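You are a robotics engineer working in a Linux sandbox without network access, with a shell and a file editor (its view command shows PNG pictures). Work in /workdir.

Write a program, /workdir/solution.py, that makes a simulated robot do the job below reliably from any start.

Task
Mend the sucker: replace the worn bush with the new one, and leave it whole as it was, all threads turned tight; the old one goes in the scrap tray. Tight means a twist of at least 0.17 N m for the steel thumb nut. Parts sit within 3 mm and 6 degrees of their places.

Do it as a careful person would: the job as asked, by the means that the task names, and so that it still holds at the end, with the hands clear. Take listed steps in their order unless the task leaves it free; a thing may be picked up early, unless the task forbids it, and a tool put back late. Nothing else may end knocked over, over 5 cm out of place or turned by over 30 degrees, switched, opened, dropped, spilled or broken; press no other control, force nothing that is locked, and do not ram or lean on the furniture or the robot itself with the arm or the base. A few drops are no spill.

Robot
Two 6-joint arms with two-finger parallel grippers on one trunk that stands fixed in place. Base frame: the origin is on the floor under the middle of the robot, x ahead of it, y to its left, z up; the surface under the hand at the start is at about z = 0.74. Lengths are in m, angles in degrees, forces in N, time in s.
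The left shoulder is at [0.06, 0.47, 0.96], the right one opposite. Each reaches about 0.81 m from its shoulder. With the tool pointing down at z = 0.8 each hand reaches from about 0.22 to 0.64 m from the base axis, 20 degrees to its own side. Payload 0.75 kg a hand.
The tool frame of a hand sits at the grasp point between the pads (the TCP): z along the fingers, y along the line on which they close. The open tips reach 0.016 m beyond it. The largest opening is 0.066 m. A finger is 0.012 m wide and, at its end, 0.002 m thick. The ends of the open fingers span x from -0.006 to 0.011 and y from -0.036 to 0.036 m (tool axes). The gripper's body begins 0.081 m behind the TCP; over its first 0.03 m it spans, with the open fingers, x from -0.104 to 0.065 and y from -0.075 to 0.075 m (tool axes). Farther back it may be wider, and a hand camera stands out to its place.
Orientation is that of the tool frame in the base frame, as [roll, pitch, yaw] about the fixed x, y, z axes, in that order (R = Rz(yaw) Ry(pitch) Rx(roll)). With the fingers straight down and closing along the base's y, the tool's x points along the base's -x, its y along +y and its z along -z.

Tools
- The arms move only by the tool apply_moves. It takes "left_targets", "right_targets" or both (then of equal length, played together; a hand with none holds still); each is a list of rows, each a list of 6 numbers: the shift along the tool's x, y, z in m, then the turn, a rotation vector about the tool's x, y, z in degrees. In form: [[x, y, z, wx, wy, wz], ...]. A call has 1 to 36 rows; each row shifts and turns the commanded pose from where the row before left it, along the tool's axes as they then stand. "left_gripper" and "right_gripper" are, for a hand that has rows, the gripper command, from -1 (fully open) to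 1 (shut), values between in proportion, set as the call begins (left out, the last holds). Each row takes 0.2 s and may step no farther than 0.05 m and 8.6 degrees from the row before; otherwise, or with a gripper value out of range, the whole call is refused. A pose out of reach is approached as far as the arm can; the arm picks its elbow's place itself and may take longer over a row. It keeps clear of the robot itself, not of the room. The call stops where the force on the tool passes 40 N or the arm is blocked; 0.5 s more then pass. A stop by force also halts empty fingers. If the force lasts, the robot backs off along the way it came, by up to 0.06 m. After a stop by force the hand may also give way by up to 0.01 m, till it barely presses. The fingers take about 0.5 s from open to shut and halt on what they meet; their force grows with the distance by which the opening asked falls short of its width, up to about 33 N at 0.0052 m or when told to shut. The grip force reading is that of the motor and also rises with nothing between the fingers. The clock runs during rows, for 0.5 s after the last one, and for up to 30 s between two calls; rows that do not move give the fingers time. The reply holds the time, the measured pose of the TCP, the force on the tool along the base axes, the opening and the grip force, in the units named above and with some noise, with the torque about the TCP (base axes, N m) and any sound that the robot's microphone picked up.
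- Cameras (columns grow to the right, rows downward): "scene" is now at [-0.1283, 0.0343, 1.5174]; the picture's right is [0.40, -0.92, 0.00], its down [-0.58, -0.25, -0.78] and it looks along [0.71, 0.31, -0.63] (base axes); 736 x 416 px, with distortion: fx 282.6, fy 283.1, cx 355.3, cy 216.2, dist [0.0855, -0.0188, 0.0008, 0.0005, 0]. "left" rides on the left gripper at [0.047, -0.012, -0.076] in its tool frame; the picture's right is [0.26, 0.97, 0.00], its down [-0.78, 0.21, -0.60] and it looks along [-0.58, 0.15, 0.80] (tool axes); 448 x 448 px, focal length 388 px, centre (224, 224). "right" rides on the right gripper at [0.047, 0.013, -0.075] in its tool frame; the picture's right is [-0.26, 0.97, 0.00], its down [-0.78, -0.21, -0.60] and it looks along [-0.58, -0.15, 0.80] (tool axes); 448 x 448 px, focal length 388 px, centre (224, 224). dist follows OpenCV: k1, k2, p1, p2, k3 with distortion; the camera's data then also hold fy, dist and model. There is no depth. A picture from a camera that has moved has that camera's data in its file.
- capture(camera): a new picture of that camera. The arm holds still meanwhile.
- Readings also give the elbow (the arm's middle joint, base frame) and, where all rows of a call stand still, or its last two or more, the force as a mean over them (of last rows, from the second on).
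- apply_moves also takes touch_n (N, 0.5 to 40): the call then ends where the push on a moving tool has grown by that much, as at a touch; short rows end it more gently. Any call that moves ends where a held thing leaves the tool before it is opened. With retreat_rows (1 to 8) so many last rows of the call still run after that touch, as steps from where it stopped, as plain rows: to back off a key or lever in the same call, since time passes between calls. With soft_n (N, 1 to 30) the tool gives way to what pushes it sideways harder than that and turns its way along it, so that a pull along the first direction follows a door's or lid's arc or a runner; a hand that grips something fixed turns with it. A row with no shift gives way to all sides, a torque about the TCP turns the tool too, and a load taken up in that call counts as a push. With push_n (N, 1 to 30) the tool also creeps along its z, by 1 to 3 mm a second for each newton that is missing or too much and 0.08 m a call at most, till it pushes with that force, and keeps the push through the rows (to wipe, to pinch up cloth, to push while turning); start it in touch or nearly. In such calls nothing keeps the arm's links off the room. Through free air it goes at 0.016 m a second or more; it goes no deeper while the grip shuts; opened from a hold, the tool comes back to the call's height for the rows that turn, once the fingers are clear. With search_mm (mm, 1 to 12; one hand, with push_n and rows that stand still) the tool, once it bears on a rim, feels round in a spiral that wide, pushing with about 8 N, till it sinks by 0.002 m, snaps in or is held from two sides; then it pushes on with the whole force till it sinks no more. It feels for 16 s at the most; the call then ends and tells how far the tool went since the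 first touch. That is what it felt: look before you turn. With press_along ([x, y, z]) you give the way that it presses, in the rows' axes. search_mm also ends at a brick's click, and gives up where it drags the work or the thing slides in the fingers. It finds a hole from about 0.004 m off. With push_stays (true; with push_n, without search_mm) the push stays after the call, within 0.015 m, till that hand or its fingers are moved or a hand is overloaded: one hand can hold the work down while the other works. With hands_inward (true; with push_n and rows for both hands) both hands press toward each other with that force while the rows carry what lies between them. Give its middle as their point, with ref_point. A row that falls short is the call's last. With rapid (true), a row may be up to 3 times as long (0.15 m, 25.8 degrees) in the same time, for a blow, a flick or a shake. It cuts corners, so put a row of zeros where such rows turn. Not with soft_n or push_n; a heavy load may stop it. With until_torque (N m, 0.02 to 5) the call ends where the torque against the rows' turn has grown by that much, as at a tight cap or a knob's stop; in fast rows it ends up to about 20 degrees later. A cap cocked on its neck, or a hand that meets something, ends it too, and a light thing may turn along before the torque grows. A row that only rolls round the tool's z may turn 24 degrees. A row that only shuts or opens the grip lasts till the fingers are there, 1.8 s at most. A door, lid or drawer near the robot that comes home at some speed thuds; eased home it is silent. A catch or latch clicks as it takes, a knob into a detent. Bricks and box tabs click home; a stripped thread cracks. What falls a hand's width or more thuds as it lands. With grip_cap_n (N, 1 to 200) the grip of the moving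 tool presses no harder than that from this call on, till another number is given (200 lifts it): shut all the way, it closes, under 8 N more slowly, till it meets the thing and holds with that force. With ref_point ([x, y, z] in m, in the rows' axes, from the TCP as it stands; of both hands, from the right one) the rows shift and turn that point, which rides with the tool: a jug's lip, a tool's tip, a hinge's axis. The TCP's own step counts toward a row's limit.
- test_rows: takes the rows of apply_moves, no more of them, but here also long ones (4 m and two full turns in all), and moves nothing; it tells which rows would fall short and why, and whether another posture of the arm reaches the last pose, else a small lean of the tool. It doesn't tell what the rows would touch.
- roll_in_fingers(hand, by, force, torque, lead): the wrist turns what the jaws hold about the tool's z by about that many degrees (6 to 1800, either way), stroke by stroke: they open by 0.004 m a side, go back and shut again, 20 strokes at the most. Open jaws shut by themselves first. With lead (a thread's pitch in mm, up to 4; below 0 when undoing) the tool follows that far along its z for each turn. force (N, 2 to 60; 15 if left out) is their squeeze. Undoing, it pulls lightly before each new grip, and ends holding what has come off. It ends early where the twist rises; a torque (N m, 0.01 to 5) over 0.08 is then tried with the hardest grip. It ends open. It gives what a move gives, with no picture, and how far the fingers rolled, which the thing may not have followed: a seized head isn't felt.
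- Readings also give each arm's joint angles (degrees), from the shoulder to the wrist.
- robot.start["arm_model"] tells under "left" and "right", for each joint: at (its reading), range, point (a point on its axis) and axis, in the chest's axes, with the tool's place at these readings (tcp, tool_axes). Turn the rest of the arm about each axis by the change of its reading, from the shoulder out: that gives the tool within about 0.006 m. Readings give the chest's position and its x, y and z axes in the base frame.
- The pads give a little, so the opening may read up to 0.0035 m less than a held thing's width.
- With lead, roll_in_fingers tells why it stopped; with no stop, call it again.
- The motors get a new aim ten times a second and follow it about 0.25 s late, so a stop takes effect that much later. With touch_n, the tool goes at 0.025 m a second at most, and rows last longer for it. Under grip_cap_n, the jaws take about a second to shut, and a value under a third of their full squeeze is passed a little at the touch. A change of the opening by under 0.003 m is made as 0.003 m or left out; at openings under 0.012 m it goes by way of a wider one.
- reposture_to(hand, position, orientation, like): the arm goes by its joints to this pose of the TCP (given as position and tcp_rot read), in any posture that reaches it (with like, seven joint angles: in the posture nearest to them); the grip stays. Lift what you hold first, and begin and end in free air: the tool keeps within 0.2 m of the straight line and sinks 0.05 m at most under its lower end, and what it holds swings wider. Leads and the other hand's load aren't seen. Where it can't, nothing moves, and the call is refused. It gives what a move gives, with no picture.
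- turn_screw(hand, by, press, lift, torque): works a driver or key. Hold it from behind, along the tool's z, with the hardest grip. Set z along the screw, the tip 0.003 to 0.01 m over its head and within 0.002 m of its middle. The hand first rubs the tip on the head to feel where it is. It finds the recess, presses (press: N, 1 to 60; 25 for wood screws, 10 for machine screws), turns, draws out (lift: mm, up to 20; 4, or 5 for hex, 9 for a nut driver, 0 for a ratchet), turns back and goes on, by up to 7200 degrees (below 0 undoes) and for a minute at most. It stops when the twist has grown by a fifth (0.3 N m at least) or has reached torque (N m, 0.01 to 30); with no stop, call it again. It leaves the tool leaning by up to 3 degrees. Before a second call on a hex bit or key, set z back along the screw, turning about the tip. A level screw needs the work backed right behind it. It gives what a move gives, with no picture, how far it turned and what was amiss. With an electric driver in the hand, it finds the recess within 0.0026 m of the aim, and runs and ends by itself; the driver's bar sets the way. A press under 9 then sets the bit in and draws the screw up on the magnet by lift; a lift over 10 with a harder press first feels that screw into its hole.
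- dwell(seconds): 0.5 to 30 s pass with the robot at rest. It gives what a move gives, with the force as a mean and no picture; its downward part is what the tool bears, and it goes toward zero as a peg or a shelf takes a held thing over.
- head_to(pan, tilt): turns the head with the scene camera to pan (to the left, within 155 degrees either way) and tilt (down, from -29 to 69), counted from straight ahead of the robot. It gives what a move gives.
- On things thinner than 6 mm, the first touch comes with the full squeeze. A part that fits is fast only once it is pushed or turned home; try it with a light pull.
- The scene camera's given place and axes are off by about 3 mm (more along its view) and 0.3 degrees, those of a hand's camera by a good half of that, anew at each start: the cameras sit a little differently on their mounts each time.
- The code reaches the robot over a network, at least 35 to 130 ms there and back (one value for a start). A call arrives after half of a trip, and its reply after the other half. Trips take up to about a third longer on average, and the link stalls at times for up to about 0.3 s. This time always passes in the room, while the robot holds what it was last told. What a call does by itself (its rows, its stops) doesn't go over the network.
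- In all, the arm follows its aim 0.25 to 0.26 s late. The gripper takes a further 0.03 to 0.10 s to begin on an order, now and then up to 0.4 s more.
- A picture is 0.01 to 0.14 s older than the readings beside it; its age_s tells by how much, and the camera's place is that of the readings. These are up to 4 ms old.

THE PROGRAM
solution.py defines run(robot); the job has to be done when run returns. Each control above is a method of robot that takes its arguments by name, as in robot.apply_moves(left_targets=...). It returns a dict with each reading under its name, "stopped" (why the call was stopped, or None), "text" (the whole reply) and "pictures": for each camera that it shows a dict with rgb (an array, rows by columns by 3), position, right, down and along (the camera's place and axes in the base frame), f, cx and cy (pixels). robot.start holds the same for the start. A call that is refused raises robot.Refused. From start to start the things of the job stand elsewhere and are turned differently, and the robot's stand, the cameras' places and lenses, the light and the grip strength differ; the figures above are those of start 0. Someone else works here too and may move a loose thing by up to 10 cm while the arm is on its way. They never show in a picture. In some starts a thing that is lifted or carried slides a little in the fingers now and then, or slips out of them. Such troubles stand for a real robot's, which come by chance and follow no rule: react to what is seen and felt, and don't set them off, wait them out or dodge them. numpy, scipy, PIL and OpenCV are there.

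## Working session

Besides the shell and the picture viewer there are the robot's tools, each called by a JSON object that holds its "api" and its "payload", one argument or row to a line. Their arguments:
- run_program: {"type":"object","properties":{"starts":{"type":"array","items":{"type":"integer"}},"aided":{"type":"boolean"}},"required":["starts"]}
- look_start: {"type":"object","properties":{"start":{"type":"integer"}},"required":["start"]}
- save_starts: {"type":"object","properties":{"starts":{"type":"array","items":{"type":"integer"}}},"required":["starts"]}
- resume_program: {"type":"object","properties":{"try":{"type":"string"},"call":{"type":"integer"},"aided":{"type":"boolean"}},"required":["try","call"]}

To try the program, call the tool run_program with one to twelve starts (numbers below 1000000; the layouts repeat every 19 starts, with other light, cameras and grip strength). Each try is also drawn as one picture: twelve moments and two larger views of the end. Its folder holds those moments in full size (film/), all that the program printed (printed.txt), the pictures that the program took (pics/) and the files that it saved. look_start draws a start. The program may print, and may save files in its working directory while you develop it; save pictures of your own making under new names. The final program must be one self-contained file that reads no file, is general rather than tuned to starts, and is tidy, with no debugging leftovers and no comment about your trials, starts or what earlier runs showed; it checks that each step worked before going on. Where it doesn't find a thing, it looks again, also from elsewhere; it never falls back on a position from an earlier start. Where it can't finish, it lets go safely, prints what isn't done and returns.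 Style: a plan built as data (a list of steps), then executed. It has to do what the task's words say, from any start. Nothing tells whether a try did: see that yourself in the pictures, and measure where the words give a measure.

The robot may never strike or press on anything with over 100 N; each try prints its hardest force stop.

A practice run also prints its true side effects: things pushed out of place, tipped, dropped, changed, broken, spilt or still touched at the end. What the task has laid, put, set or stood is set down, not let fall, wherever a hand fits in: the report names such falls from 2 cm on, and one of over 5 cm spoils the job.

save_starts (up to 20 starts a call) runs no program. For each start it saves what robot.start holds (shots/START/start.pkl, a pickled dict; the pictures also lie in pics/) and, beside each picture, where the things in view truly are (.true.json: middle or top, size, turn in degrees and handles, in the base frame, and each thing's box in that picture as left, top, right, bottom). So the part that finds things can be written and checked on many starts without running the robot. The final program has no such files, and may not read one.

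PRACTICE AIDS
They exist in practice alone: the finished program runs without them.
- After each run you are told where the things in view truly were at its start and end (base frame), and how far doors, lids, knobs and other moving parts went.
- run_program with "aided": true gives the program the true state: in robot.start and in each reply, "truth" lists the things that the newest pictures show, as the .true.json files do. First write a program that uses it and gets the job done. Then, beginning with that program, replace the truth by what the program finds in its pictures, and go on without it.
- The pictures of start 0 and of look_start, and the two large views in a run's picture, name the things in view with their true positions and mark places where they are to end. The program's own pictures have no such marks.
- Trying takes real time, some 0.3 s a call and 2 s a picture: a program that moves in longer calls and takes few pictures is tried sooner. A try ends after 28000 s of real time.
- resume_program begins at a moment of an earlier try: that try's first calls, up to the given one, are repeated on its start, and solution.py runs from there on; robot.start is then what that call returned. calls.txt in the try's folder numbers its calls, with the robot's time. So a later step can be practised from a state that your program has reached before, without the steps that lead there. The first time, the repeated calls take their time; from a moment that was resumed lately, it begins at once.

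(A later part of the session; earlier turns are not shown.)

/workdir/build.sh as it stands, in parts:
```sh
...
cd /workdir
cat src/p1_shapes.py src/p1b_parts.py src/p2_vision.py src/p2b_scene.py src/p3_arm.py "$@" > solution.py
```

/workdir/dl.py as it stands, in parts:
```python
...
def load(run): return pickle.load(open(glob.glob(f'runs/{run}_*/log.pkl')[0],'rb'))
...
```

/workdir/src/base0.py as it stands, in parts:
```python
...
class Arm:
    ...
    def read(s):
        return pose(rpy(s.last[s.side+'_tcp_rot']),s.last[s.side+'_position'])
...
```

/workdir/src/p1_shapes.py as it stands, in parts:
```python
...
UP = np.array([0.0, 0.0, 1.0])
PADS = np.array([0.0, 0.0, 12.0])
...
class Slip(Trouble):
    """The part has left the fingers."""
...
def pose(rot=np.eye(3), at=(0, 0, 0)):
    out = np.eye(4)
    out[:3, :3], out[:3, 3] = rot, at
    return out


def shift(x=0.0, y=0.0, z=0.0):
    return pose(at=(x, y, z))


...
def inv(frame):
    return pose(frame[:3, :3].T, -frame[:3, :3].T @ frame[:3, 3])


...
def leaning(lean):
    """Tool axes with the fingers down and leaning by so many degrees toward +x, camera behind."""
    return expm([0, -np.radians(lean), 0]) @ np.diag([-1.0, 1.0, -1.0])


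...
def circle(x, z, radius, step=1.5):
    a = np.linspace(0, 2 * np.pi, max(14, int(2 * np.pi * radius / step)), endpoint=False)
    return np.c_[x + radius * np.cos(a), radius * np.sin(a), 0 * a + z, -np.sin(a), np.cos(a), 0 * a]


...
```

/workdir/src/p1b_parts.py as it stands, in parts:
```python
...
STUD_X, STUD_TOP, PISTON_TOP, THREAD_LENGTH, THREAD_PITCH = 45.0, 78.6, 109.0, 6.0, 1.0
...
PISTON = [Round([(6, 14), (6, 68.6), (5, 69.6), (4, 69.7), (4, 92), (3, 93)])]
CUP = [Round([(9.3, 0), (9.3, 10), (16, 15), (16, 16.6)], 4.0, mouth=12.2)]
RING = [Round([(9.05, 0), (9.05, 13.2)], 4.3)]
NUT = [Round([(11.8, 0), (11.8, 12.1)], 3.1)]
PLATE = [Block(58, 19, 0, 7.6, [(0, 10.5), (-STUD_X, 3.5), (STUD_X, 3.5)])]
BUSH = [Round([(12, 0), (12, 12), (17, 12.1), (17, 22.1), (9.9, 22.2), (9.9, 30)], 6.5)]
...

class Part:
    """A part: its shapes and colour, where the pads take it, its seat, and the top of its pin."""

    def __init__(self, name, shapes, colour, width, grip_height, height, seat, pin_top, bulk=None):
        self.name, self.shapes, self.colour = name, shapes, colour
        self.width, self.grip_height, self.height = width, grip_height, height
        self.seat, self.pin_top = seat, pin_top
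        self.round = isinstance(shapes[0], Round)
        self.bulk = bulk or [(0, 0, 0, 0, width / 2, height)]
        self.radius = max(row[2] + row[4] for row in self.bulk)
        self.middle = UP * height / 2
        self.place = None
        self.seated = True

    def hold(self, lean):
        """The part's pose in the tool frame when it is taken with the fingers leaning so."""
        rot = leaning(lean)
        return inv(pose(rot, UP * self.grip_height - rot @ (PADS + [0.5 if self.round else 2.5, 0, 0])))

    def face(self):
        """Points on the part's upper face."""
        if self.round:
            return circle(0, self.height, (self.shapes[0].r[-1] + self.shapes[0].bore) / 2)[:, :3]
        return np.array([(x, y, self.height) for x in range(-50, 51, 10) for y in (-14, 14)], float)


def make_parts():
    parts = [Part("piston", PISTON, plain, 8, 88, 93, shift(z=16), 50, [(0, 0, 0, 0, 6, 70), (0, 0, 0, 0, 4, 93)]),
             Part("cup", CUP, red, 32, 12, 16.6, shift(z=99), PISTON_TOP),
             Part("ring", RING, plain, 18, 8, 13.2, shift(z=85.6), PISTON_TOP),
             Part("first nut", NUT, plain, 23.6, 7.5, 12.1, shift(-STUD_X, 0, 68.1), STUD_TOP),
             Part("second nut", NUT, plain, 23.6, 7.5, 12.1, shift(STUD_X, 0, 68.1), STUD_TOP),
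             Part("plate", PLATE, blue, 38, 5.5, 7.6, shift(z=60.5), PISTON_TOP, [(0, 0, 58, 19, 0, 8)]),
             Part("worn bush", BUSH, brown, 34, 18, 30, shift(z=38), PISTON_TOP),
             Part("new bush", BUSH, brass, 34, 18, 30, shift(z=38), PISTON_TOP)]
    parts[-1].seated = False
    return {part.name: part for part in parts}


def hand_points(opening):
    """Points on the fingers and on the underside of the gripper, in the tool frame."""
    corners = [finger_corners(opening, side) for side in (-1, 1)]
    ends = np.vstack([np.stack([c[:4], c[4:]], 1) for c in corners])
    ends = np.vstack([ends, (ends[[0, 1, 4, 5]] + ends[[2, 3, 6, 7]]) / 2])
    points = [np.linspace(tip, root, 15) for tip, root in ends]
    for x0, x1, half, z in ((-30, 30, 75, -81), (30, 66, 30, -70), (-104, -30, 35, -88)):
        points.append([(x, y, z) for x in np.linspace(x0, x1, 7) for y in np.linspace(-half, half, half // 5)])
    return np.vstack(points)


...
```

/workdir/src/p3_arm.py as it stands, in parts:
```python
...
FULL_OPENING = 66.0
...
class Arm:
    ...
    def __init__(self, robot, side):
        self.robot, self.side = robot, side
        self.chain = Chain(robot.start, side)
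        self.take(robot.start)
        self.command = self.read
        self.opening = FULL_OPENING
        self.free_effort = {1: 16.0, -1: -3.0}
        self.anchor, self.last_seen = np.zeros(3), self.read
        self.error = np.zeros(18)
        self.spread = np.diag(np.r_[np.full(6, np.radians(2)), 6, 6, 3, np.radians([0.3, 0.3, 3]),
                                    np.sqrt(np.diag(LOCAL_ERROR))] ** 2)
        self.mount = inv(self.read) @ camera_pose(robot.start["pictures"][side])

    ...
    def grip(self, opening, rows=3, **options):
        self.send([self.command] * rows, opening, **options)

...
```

View /workdir/start0/pics/000_scene.png

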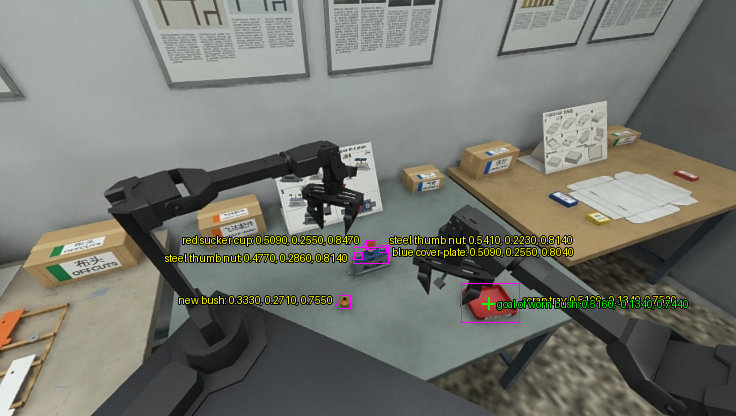

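View /workdir/v/a.png

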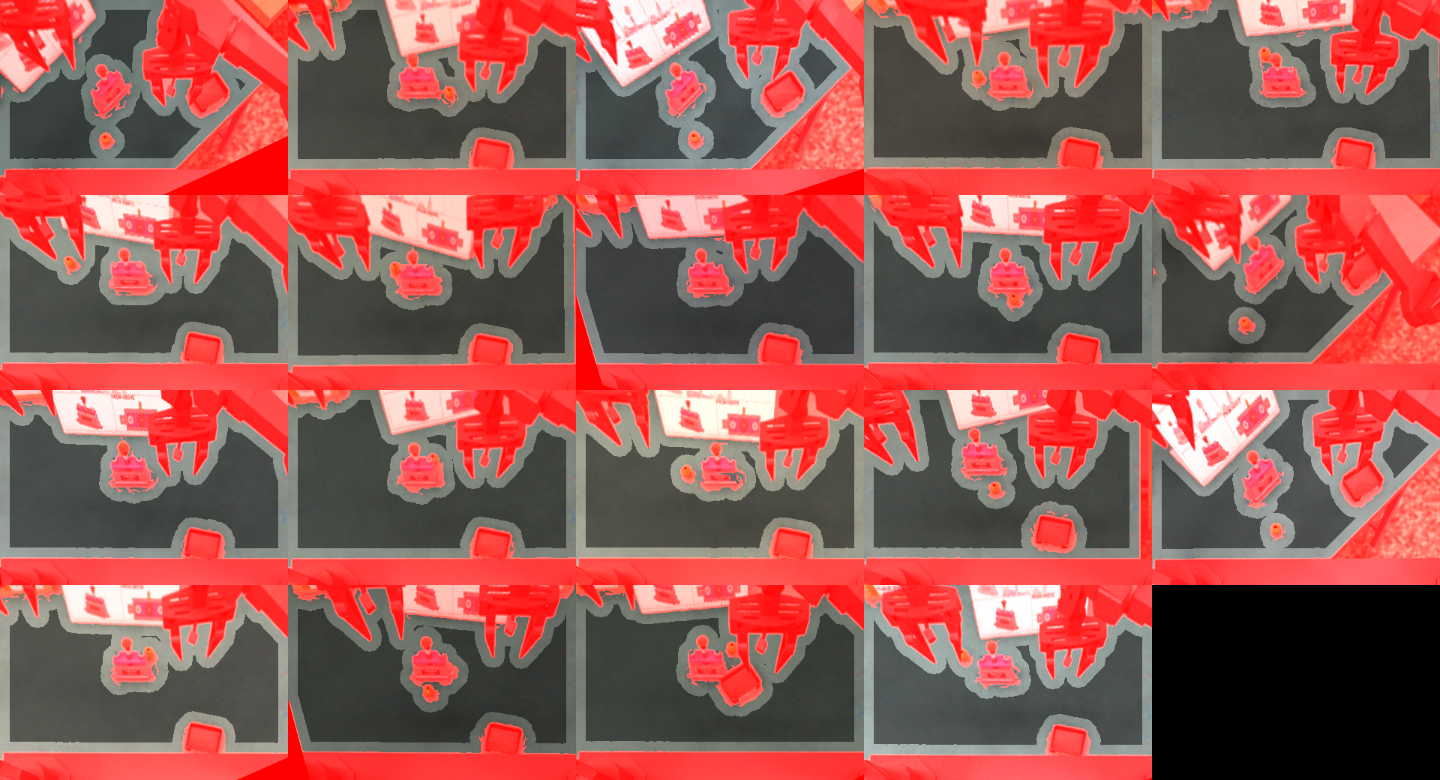

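```bash
cd /workdir && cat t8.py ba2.py mont.py; ls runs; ls runs/014*; cat runs/014*/printed.txt | cut -c1-220 | tail -40; cat shots/0/pics/000_scene.true.json | head -c 3000
```

```text
from dl import *
import json,time
ims=[]
for s in range(19):
    st=pickle.load(open(f'shots/{s}/start.pkl','rb'));S=Scene(st['pictures']['scene'])
    T=json.load(open(glob.glob(f'shots/{s}/pics/*scene.true.json')[0]));T=T if isinstance(T,list) else T['things']
    T={t['name']:t for t in T if 'centre' in t}
    t=time.time();su=S.suckers();tr=S.trays();bu=S.bushes();room=S.room();t=time.time()-t
    c=lambda n:1000*np.array(T[n]['centre'][:2]) if n in T else np.zeros(2)
    print(s,len(su),su[0][:2,3]-c('blue cover plate'),round(wrap(yaw_of(su[0])-T['blue cover plate']['yaw'])),'tray',[np.round(p[:2,3]-c('scrap tray')) for p in tr],'bush',[np.round(p[:2,3]-c('new bush')) for p in bu],round(t,1))
    im=S.plane(0)[...,::-1].copy();im[room>40]//=2;im[room==0,2]=255;ims.append(cv2.resize(im[::-1,::-1],None,fx=.75,fy=.75))
ims.append(0*ims[0])
cv2.imwrite('v/a.png',np.vstack([np.hstack(ims[i:i+5]) for i in range(0,20,5)]))
from dl import *
def view_of(D,n,fit):
    v=View(picture(D,n));v.hidden=np.unpackbits(fit['hidden']).reshape(448,448);return v
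def alledges(group,frame):
    rows=[]
    for shapes,place in group:
        eye=inv(frame@place)[:3,3];own=np.vstack([e for s in shapes for e in s.edges(eye)])
        rows.append(np.c_[apply(place,own[:,:3]),own[:,3:]@place[:3,:3].T])
    return np.vstack(rows)
def bundle(obs,G,fixed=(),scales=(4,3,3,2,2,1.5,1,1,.7,.7),prior=3.):
    G=dict(G);keys=[k for k in G if k not in fixed];G0=dict(G);K=len(keys)
    for sc in scales:
        H=np.eye(K)/prior**2;b=np.array([(G0[k]-G[k])/prior**2 for k in keys]);keep=[]
        for o in obs:
            v,T,c=o['view'],o['frame'],np.array(o.get('about',[0,0,60.]))
            g=o['model'](G);E=alledges(g,T);ok=v.unblocked(apply(T,E[:,:3]),[(s,T@p) for s,p in g]+o.get('others',[]));E=E[ok]
            P,uv,n=v.across(E,T);off,st=v.steps_across(uv,n,max(2,int(2*sc+.5)))
            dP=np.c_[n*v.f,-(n*(uv-v.centre)).sum(1)]/P[:,2:]@T[:3,:3];J=np.c_[dP,np.cross(E[:,:3]-c,dP)];Jg=np.zeros((len(E),K))
            for i,k in enumerate(keys):
                for d in (1e-4,-1e-4):
                    E2=alledges(o['model']({**G,k:G[k]+d}),T)
                    if len(E2)==len(ok): Jg[:,i]=((E2[ok,:3]-E[:,:3])*dP).sum(1)/d;break
            w=st*np.exp(-.5*(off/sc)**2);tot=w.sum(1)+1e-9;tgt=(w*off).sum(1)/tot;wi=tot/(tot+.25)/4
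            A=J.T@(J*wi[:,None])+np.diag(1/np.array(o.get('sig',[3,3,3,.03,.03,.03]))**2);B=J.T@(Jg*wi[:,None]);a=J.T@(wi*tgt)
            H+=Jg.T@(Jg*wi[:,None])-B.T@np.linalg.solve(A,B);b+=Jg.T@(wi*tgt)-B.T@np.linalg.solve(A,a)
            keep.append((A,B,a,c));o['uv']=uv;o['w']=w.max(1)
        d=np.linalg.solve(H,b)
        for k,x in zip(keys,d):G[k]+=x*1.2
        for o,(A,B,a,c) in zip(obs,keep): o['frame']=o['frame']@twist(np.linalg.solve(A,a-B@d)*1.2,c)
    sd=np.sqrt(np.diag(np.linalg.inv(H)))
    print(', '.join(f'{k}={G[k]:.2f}({s:.2f})' for k,s in zip(keys,sd)));print('score',np.round([o['w'].mean() for o in obs],2))
    return G
def draw(obs,out='v/a.png',S=2,cols=2,crop=None):
    ims=[]
    for o in obs:
        im=cv2.resize(o['view'].rgb[...,::-1].copy(),None,fx=S,fy=S,interpolation=cv2.INTER_CUBIC)
        for (x,y),w in zip(o['uv'],o['w']): cv2.circle(im,(int((x+.5)*S),int((y+.5)*S)),1,(0,255,0) if w>.4 else (0,0,255),-1)
        if crop: im=im[crop[1]*S:crop[3]*S,crop[0]*S:crop[2]*S]
        ims.append(im)
    while len(ims)%cols: ims.append(0*ims[0])
    cv2.imwrite(out,np.vstack([np.hstack(ims[i:i+cols]) for i in range(0,len(ims),cols)]))
import sys, numpy as np
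from PIL import Image, ImageDraw
def mont(files,out,cols=3,scale=1.0,crop=None):
    ims=[]
    for f in files:
        im=Image.open(f).convert('RGB')
        if crop: im=im.crop(crop)
        im=im.resize((int(im.width*scale),int(im.height*scale)),Image.LANCZOS)
        ImageDraw.Draw(im).text((3,3),'/'.join(f.split('/')[-3:]),fill=(255,255,0))
        ims.append(im)
    w=max(i.width for i in ims);h=max(i.height for i in ims)
    rows=(len(ims)+cols-1)//cols
    M=Image.new('RGB',(w*cols,h*rows))
    for k,i in enumerate(ims): M.paste(i,((k%cols)*w,(k//cols)*h))
    M.save(out)
if __name__=='__main__':
    mont(sys.argv[4:],sys.argv[1],int(sys.argv[2]),float(sys.argv[3]))
002_start0
003_start1
004_start4
005_start4
006_start4
007_start4
008_start0
009_start0
010_start0
011_start0
012_start0
013_start0
014_start0
calls.txt
film
film.png
log.pkl
pics
printed.txt
solution.py
    d: tip [  60.6 -109.2   23.1] yaw 30 [ 0.3  0.3 -0.6  0.1  0.5  0.5] eff 2.3 w 31.9 g 32.8 F [-12.4, 9.9, 3.0] Tz 0.04  
    d: tip [  61.3 -109.3   21.3] yaw 30 [ 0.4  0.2 -0.7  0.1  0.6  0.6] eff 1.5 w 31.9 g 33.0 F [-9.6, 6.9, 1.9] Tz 0.01  
    d: tip [  62.  -108.9   19.2] yaw 30 [ 0.4  0.1 -1.  -0.1  0.7  0.6] eff 1.1 w 31.9 g 32.5 F [-6.7, 4.1, 6.0] Tz 0.07  
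    d: tip [  63.3 -109.1   19.1] yaw 30 [ 0.5 -0.2 -1.1 -0.1  0.5  0.6] eff -1.9 w 31.9 g 33.0 F [0.0, -1.0, 9.1] Tz 0.13  
    d: tip [  63.3 -109.    19.1] yaw 30 [ 0.6 -0.2 -1.1 -0.1  0.5  0.8] eff -1.4 w 31.9 g 33.6 F [-0.8, -1.8, 9.0] Tz 0.12  
    d: tip [  63.4 -108.9   19.1] yaw 30 [ 0.6 -0.2 -1.2 -0.   0.4  0.8] eff -1.5 w 31.9 g 32.9 F [-9.4, 5.8, 8.7] Tz 0.03  
left 7.467053550014498
     true worn bush [  62. -110.   15.] foot 0 yaw -52.0 tilt 0
== bare @call 499
  sight 0.52 907 corr [ 0.1 -0.4 -0.1] [ 0.2 -0.2 -0. ]
  sight 0.48 853 corr [-0.4  0.6  0.2] [-0.1 -0.1  0. ]
  sight 0.45 886 corr [-0.1 -0.   0.4] [ 0.  -0.1 -0. ]
     true sucker piston [ 3.  1. 71.] foot 24 yaw -44.0 tilt 3
  sight 0.42 692 corr [-0.2  0.4 -0.3] [-0.1 -0.1 -0.1]
    d: tip [  3.4  -1.3 131.2] yaw 60 [ 0.6 -0.6  0.1  0.5 -0.8  0.6] eff -5.5 w 30.0 g 0.0 F [-1.9, 1.1, 1.7] Tz 0.02  
    d: tip [  1.8   0.3 128.1] yaw 60 [ 0.6 -0.6  0.2  0.4 -0.8  0.6] eff -5.6 w 30.0 g 0.0 F [1.9, -1.5, 3.4] Tz 0.05  
    d: tip [ -0.2   0.9 123. ] yaw 60 [ 0.5 -0.3 -0.   0.4 -0.3  0.6] eff -2.6 w 30.0 g 0.1 F [-8.0, 4.4, 0.6] Tz -0.02  
    d: tip [  1.5   1.7 120.7] yaw 60 [ 0.6 -0.2 -0.2  0.4 -0.3  0.5] eff -2.2 w 30.0 g 0.1 F [3.6, -2.8, 4.5] Tz 0.06  
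    d: tip [  1.4   1.5 118.7] yaw 60 [ 0.7 -0.5 -0.1  0.2 -0.5  0.6] eff -4.3 w 30.0 g 0.0 F [3.3, -2.4, 5.2] Tz 0.07  
    d: tip [  0.3   2.1 116.4] yaw 60 [ 0.5 -0.6 -0.2  0.4 -0.4  0.6] eff -5.4 w 30.0 g 0.0 F [3.0, -1.2, 4.8] Tz -0.05  
    d: tip [ -0.3   1.4 112.6] yaw 60 [ 0.5 -0.6 -0.1  0.4 -0.5  0.5] eff -5.8 w 30.0 g 0.1 F [2.5, -2.0, 5.5] Tz -0.02  
    d: tip [  0.    1.4 109.3] yaw 60 [ 0.4 -0.5 -0.1  0.6 -0.3  0.4] eff -5.0 w 30.0 g 0.0 F [2.9, -1.4, 5.5] Tz -0.01  
    d: tip [  0.9   1.7 105.4] yaw 60 [ 0.3 -0.3 -0.4  0.7 -0.1  0.5] eff -2.7 w 30.0 g 0.1 F [-2.3, 0.8, 3.7] Tz 0.04  
grip: tip [  0.8   1.8 104.9] yaw 60 [ 0.3 -0.2 -0.4  0.7 -0.1  0.5] eff -2.1 w 6.5 g 32.9 F [-3.5, 0.5, 5.2] Tz 0.06  
    d: tip [  2.    3.1 104.6] yaw 53 [ 0.3 -0.3 -0.9  0.6  0.2  1.2] eff -2.8 w 6.5 g 32.9 F [3.1, -2.9, 7.1] Tz 0.16  
    d: tip [  0.7   2.7 101.3] yaw 67 [ 0.2 -0.6 -0.6  0.3 -0.5  0.1] eff -5.8 w 6.7 g 32.9 F [7.1, -2.4, 8.5] Tz -0.03  
    d: tip [  1.2   2.8 100.4] yaw 53 [ 0.1 -0.8 -0.6  0.5 -0.5  1.3] eff -7.7 w 6.5 g 33.2 F [-0.5, -0.2, 9.2] Tz 0.09  
    d: tip [-0.4  0.2 95.6] yaw 67 [ 0.2 -0.7 -0.7  0.4 -0.3  0.2] eff -6.8 w 6.7 g 32.3 F [-8.9, 4.9, 9.1] Tz 0.0  
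    d: tip [ 0.4  0.4 95.1] yaw 52 [ 0.2 -0.9 -1.   0.6  0.2  0.7] eff -8.2 w 6.5 g 33.2 F [0.8, -0.8, 16.0] Tz 0.05  
    d: tip [ 1.5  0.7 94.5] yaw 67 [ 0.2 -1.2 -1.2  0.5  0.1 -0.2] eff -11.4 w 6.7 g 33.0 F [3.1, -0.4, 16.8] Tz 0.01  
    d: tip [ 0.8  0.8 93.1] yaw 53 [ 0.3 -1.6 -1.1  0.4 -0.2  1.1] eff -15.1 w 6.5 g 32.9 F [-0.3, -0.1, 17.8] Tz 0.11  
    d: tip [ 1.1  0.8 91.9] yaw 67 [ 0.3 -1.8 -1.2  0.3 -0.1  0.1] eff -16.2 w 6.7 g 33.2 F [-8.7, 5.2, 19.1] Tz -0.04  
    d: tip [ 0.7  0.7 90.5] yaw 53 [ 0.2 -1.7 -1.2  0.5 -0.   1. ] eff -15.6 w 6.5 g 33.4 F [-2.6, 1.9, 19.2] Tz 0.08  
left -0.7368101117556307
     true sucker piston [ 1.  1. 63.] foot 16 yaw -33.0 tilt 2
    d: tip [ 1.1  0.8 90.4] yaw 45 [0.  0.5 0.2 0.2 0.1 0. ] eff 4.5 w 6.7 g 32.7 F [-1.0, 0.6, 2.7] Tz -0.02  
  sight 0.49 612 corr [-0.5  0.4 -0.2] [-0.2 -0.1 -0.1]
     true sucker piston [ 1.  0. 63.] foot 16 yaw -33.0 tilt 2
== pressed @call 532
calls 532 pictures 12 real 81
{"time_s": 0.0, "things": [{"name": "sucker piston", "centre": [0.509, 0.255, 0.802], "size": [0.024, 0.024, 0.093], "yaw": -45.0, "tilt": 0, "foot_top_z": [0.756, 0.849]}, {"name": "new bush", "centre": [0.333, 0.271, 0.755], "size": [0.034, 0.032, 0.03], "yaw": 20.0, "tilt": 0, "foot_top_z": [0.74, 0.77], "box": [339, 295, 350, 308]}, {"name": "blue cover plate", "centre": [0.509, 0.255, 0.804], "size": [0.116, 0.038, 0.008], "yaw": -45.0, "tilt": 0, "foot_top_z": [0.8, 0.808], "box": [353, 247, 388, 263]}, {"name": "white spacer ring", "centre": [0.509, 0.255, 0.832], "size": [0.018, 0.017, 0.013], "yaw": -45.0, "tilt": 0, "foot_top_z": [0.825, 0.838]}, {"name": "steel thumb nut", "centre": [0.477, 0.286, 0.814], "size": [0.024, 0.024, 0.012], "yaw": -45.0, "tilt": 0, "foot_top_z": [0.808, 0.82], "box": [354, 252, 362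, 259]}, {"name": "steel thumb nut", "centre": [0.541, 0.223, 0.814], "size": [0.024, 0.024, 0.012], "yaw": -45.0, "tilt": 0, "foot_top_z": [0.808, 0.82], "box": [379, 245, 386, 252]}, {"name": "red sucker cup", "centre": [0.509, 0.255, 0.847], "size": [0.032, 0.032, 0.017], "yaw": -45.0, "tilt": 0, "foot_top_z": [0.839, 0.856], "box": [366, 240, 375, 249]}, {"name": "worn bush", "centre": [0.509, 0.255, 0.793], "size": [0.034, 0.032, 0.03], "yaw": -45.0, "tilt": 0, "foot_top_z": [0.778, 0.808]}, {"name": "scrap tray", "top": [0.516, -0.134, 0.744], "size": [0.12, 0.09], "yaw": -56.0}, {"name": "scrap tray", "centre": [0.516, -0.134, 0.752], "size": [0.13, 0.1, 0.025], "yaw": -56.0, "tilt": 0, "foot_top_z": [0.74, 0.765], "box": [461, 283, 519, 322]}]}
```

```bash
cd /workdir && python3 - <<'EOF'
import re
s=open('src/p1b_parts.py').read()
a=s.index('class Part:');b=s.index('def hand_points')
new='''class Part:
    """A part and how it is handled.

    grip is where the pads take it (aside, up), seat its place on the sucker and pin the height of
    what it slides over there. swing is how far the hand may be turned from the sucker's x axis.
    A firm part is known to sit still on the sucker, and serves as a landmark.
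    """

    def __init__(self, name, shapes, colour, width, height, grip, seat, pin, swing, force, wiggle, bulk=None):
        self.name, self.shapes, self.colour, self.width, self.height = name, shapes, colour, width, height
        self.grip, self.seat, self.pin = grip, seat, pin
        self.swing, self.force, self.wiggle = swing, force, wiggle
        self.round = isinstance(shapes[0], Round)
        self.bulk = bulk or [(0, 0, 0, 0, width / 2, height)]
        self.radius = max(row[2] + row[4] for row in self.bulk)
        self.middle = UP * height / 2
        self.place, self.mounted, self.firm = None, False, False

    def hold(self, lean):
        """The part's pose in the tool frame when it is taken with the fingers leaning so."""
        rot = leaning(lean)
        return inv(pose(rot, UP * self.grip[1] - rot @ (PADS + [self.grip[0], 0, 0])))

    def face(self):
        """Points on the part's upper face."""
        if self.round:
            return circle(0, self.height, (self.shapes[0].r[-1] + self.shapes[0].bore) / 2)[:, :3]
        return np.array([(x, y, self.height) for x in range(-50, 51, 10) for y in (-14, 14)], float)


def make_parts():
    rod = [(0, 0, 0, 0, 6, 70), (0, 0, 0, 0, 4, 93)]
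    slab = [(0, 0, 58, 19, 0, 8)]
    parts = [Part("piston", PISTON, plain, 8, 93, (2, 88), shift(z=16), 50, 90, 12, 8, rod),
             Part("cup", CUP, red, 32, 16.6, (2, 12), shift(z=99), PISTON_TOP, 90, 32, 0),
             Part("ring", RING, plain, 18, 13.2, (2, 8), shift(z=85.6), PISTON_TOP, 90, 10, 8),
             Part("first nut", NUT, plain, 23.6, 12.1, (0.5, 7.5), shift(-STUD_X, 0, 68.1), STUD_TOP, 45, 6, 0),
             Part("second nut", NUT, plain, 23.6, 12.1, (0.5, 7.5), shift(STUD_X, 0, 68.1), STUD_TOP, 45, 6, 0),
             Part("plate", PLATE, blue, 38, 7.6, (2.5, 5.5), shift(z=60.5), STUD_TOP, 0, 12, 1.5, slab),
             Part("worn bush", BUSH, brown, 34, 30, (2, 18), shift(z=38), PISTON_TOP, 50, 30, 8),
             Part("new bush", BUSH, brass, 34, 30, (2, 18), shift(z=38), PISTON_TOP, 50, 26, 8)]
    return {part.name: part for part in parts}


'''
open('src/p1b_parts.py','w').write(s[:a]+new+s[b:])

s=open('src/p3_arm.py').read()
s=s.replace('''        self.opening = FULL_OPENING
        self.free_effort''','''        self.opening, self.holding = FULL_OPENING, 0.0
        self.free_effort''')
s=s.replace('''                self.command = self.read
            if self.reply["stopped"]:
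                return False''','''                self.command = self.read
            if self.width < 0.7 * self.holding:
                self.holding = 0.0
                raise Slip("the part has left the fingers")
            if self.reply["stopped"]:
                return False''')
open('src/p3_arm.py','w').write(s)
EOF
python3 - <<'EOF'
import pickle,glob
st=pickle.load(open('/workdir/shots/0/start.pkl','rb'))
print(st.keys());print(st['text'][:1500])
import os
os.chdir('/workdir')
for r in ('008','009','010','011','012','013'):
    D=pickle.load(open(glob.glob(f'runs/{r}_*/log.pkl')[0],'rb'))
    seen=set()
    for n,name,kw,rep in D['log']:
        for k in rep:
            if k not in st and k not in seen: seen.add(k);print(r,n,k,str(rep[k])[:100])
EOF
mkdir -p v; python3 mont.py v/a.png 4 0.8 $(ls runs/008*/pics/*left.png | head -12)
```

```text
dict_keys(['stopped', 'text', 'clock', 'left_position', 'left_tcp_rot', 'left_ft_force', 'left_torque', 'left_gripper_width', 'left_grip_force', 'left_joint angles', 'left_elbow', 'right_position', 'right_tcp_rot', 'right_ft_force', 'right_torque', 'right_gripper_width', 'right_grip_force', 'right_joint angles', 'right_elbow', 'chest position', 'chest axes', 'head pan, tilt', 'pictures', 'arm_model'])
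clock: 0.0
left_position: [0.3524, 0.3012, 1.0436]
left_tcp_rot: [179.6, -0.8, 179.9]
left_ft_force: [-0.6, -0.6, 0.8]
left_torque: [0.01, 0.05, 0.02]
left_gripper_width: 0.0659
left_grip_force: 0.1
left_joint angles: [29.9, -3.4, 0.0, 97.2, 0.1, 87.2, 29.8]
left_elbow: [0.0958, 0.4491, 1.2628]
right_position: [0.2879, 0.007, 1.0026]
right_tcp_rot: [-179.1, -0.4, -179.8]
right_ft_force: [0.6, 0.3, -0.5]
right_torque: [-0.02, 0.02, -0.02]
right_gripper_width: 0.0659
right_grip_force: 0.1
right_joint angles: [64.5, 39.4, 0.0, 41.5, 0.0, 100.2, 64.3]
right_elbow: [0.162, -0.257, 1.154]
chest position: [0.0001, 0.0002, 0.96]
chest axes: [[1.0, 0.0, 0.0], [0.0, 1.0, 0.0], [0.0, 0.0, 1.0]]
head pan, tilt: [23.6, 39.2]
008 1 right joints allow a turn about the tool's z of [150.0, -190.0]
008 1 truth [{'name': 'sucker piston', 'centre': [0.509, 0.255, 0.802], 'size': [0.024, 0.024, 0.093], 'yaw': -4
008 2 taken 
008 3 left joints allow a turn about the tool's z of [240.0, -110.0]
008 24 left_mean force [-0.94, 0.93, -0.43]
008 24 right_mean force [10.31, 4.4, 2.72]
008 32 heard pop
008 144 fingers rolled -89.0
008 144 strokes 4
009 1 right joints allow a turn about the tool's z of [150.0, -190.0]
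009 1 truth [{'name': 'sucker piston', 'centre': [0.509, 0.255, 0.802], 'size': [0.024, 0.024, 0.093], 'yaw': -4
009 2 taken 
009 3 left joints allow a turn about the tool's z of [240.0, -110.0]
009 21 left_mean force [3.05, -1.93, -0.45]
009 21 right_mean force [10.08, 4.46, 2.83]
009 23 heard pop
009 92 fingers rolled -50.0
009 92 strokes 2
010 92 left joints allow a turn about the tool's z of [110.0, -240.0]
010 92 truth [{'name': 'sucker piston', 'centre': [0.508, 0.255, 0.811], 'size': [0.024, 0.024, 0.093], 'yaw': -4
010 93 left_mean force [-3.74, 2.16, 1.67]
010 93 right_mean force [9.18, 3.97, 2.68]
010 95 taken 
011 171 left_mean force [-1.58, 1.03, 1.25]
011 171 right_mean force [9.21, 3.56, 2.48]
011 171 left joints allow a turn about the tool's z of [200.0, -150.0]
011 171 truth [{'name': 'new bush', 'centre': [0.333, 0.271, 0.755], 'size': [0.034, 0.032, 0.03], 'yaw': 20.0, 't
011 176 taken 
012 234 left joints allow a turn about the tool's z of [150.0, -190.0]
012 234 truth [{'name': 'sucker piston', 'centre': [0.508, 0.255, 0.811], 'size': [0.024, 0.024, 0.093], 'yaw': -4
012 235 stopped in row 8 (left hand) the held thing left the tool; the commanded pose is now the measured one
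012 236 taken 
012 252 left_mean force [-20.07, 16.67, 25.65]
012 252 right_mean force [2.68, 1.37, 1.96]
012 252 stops so far 1, the hardest at 50 N
012 252 stopped in row 1 (left hand) the force on the tool passed its limit at 50 N (the readings are from after the stop); the commanded
012 386 stopped in row 4 (left hand) the held thing left the tool; the commanded pose is now the measured one
012 476 stopped in row 3 (left hand) the force on the tool passed its limit at 40 N (the readings are from after the stop); the commanded
013 462 left joints allow a turn about the tool's z of [200.0, -150.0]
013 462 stops so far 1, the hardest at 50 N
013 462 truth [{'name': 'sucker piston', 'centre': [0.508, 0.255, 0.811], 'size': [0.024, 0.024, 0.093], 'yaw': -4
013 465 taken 
```

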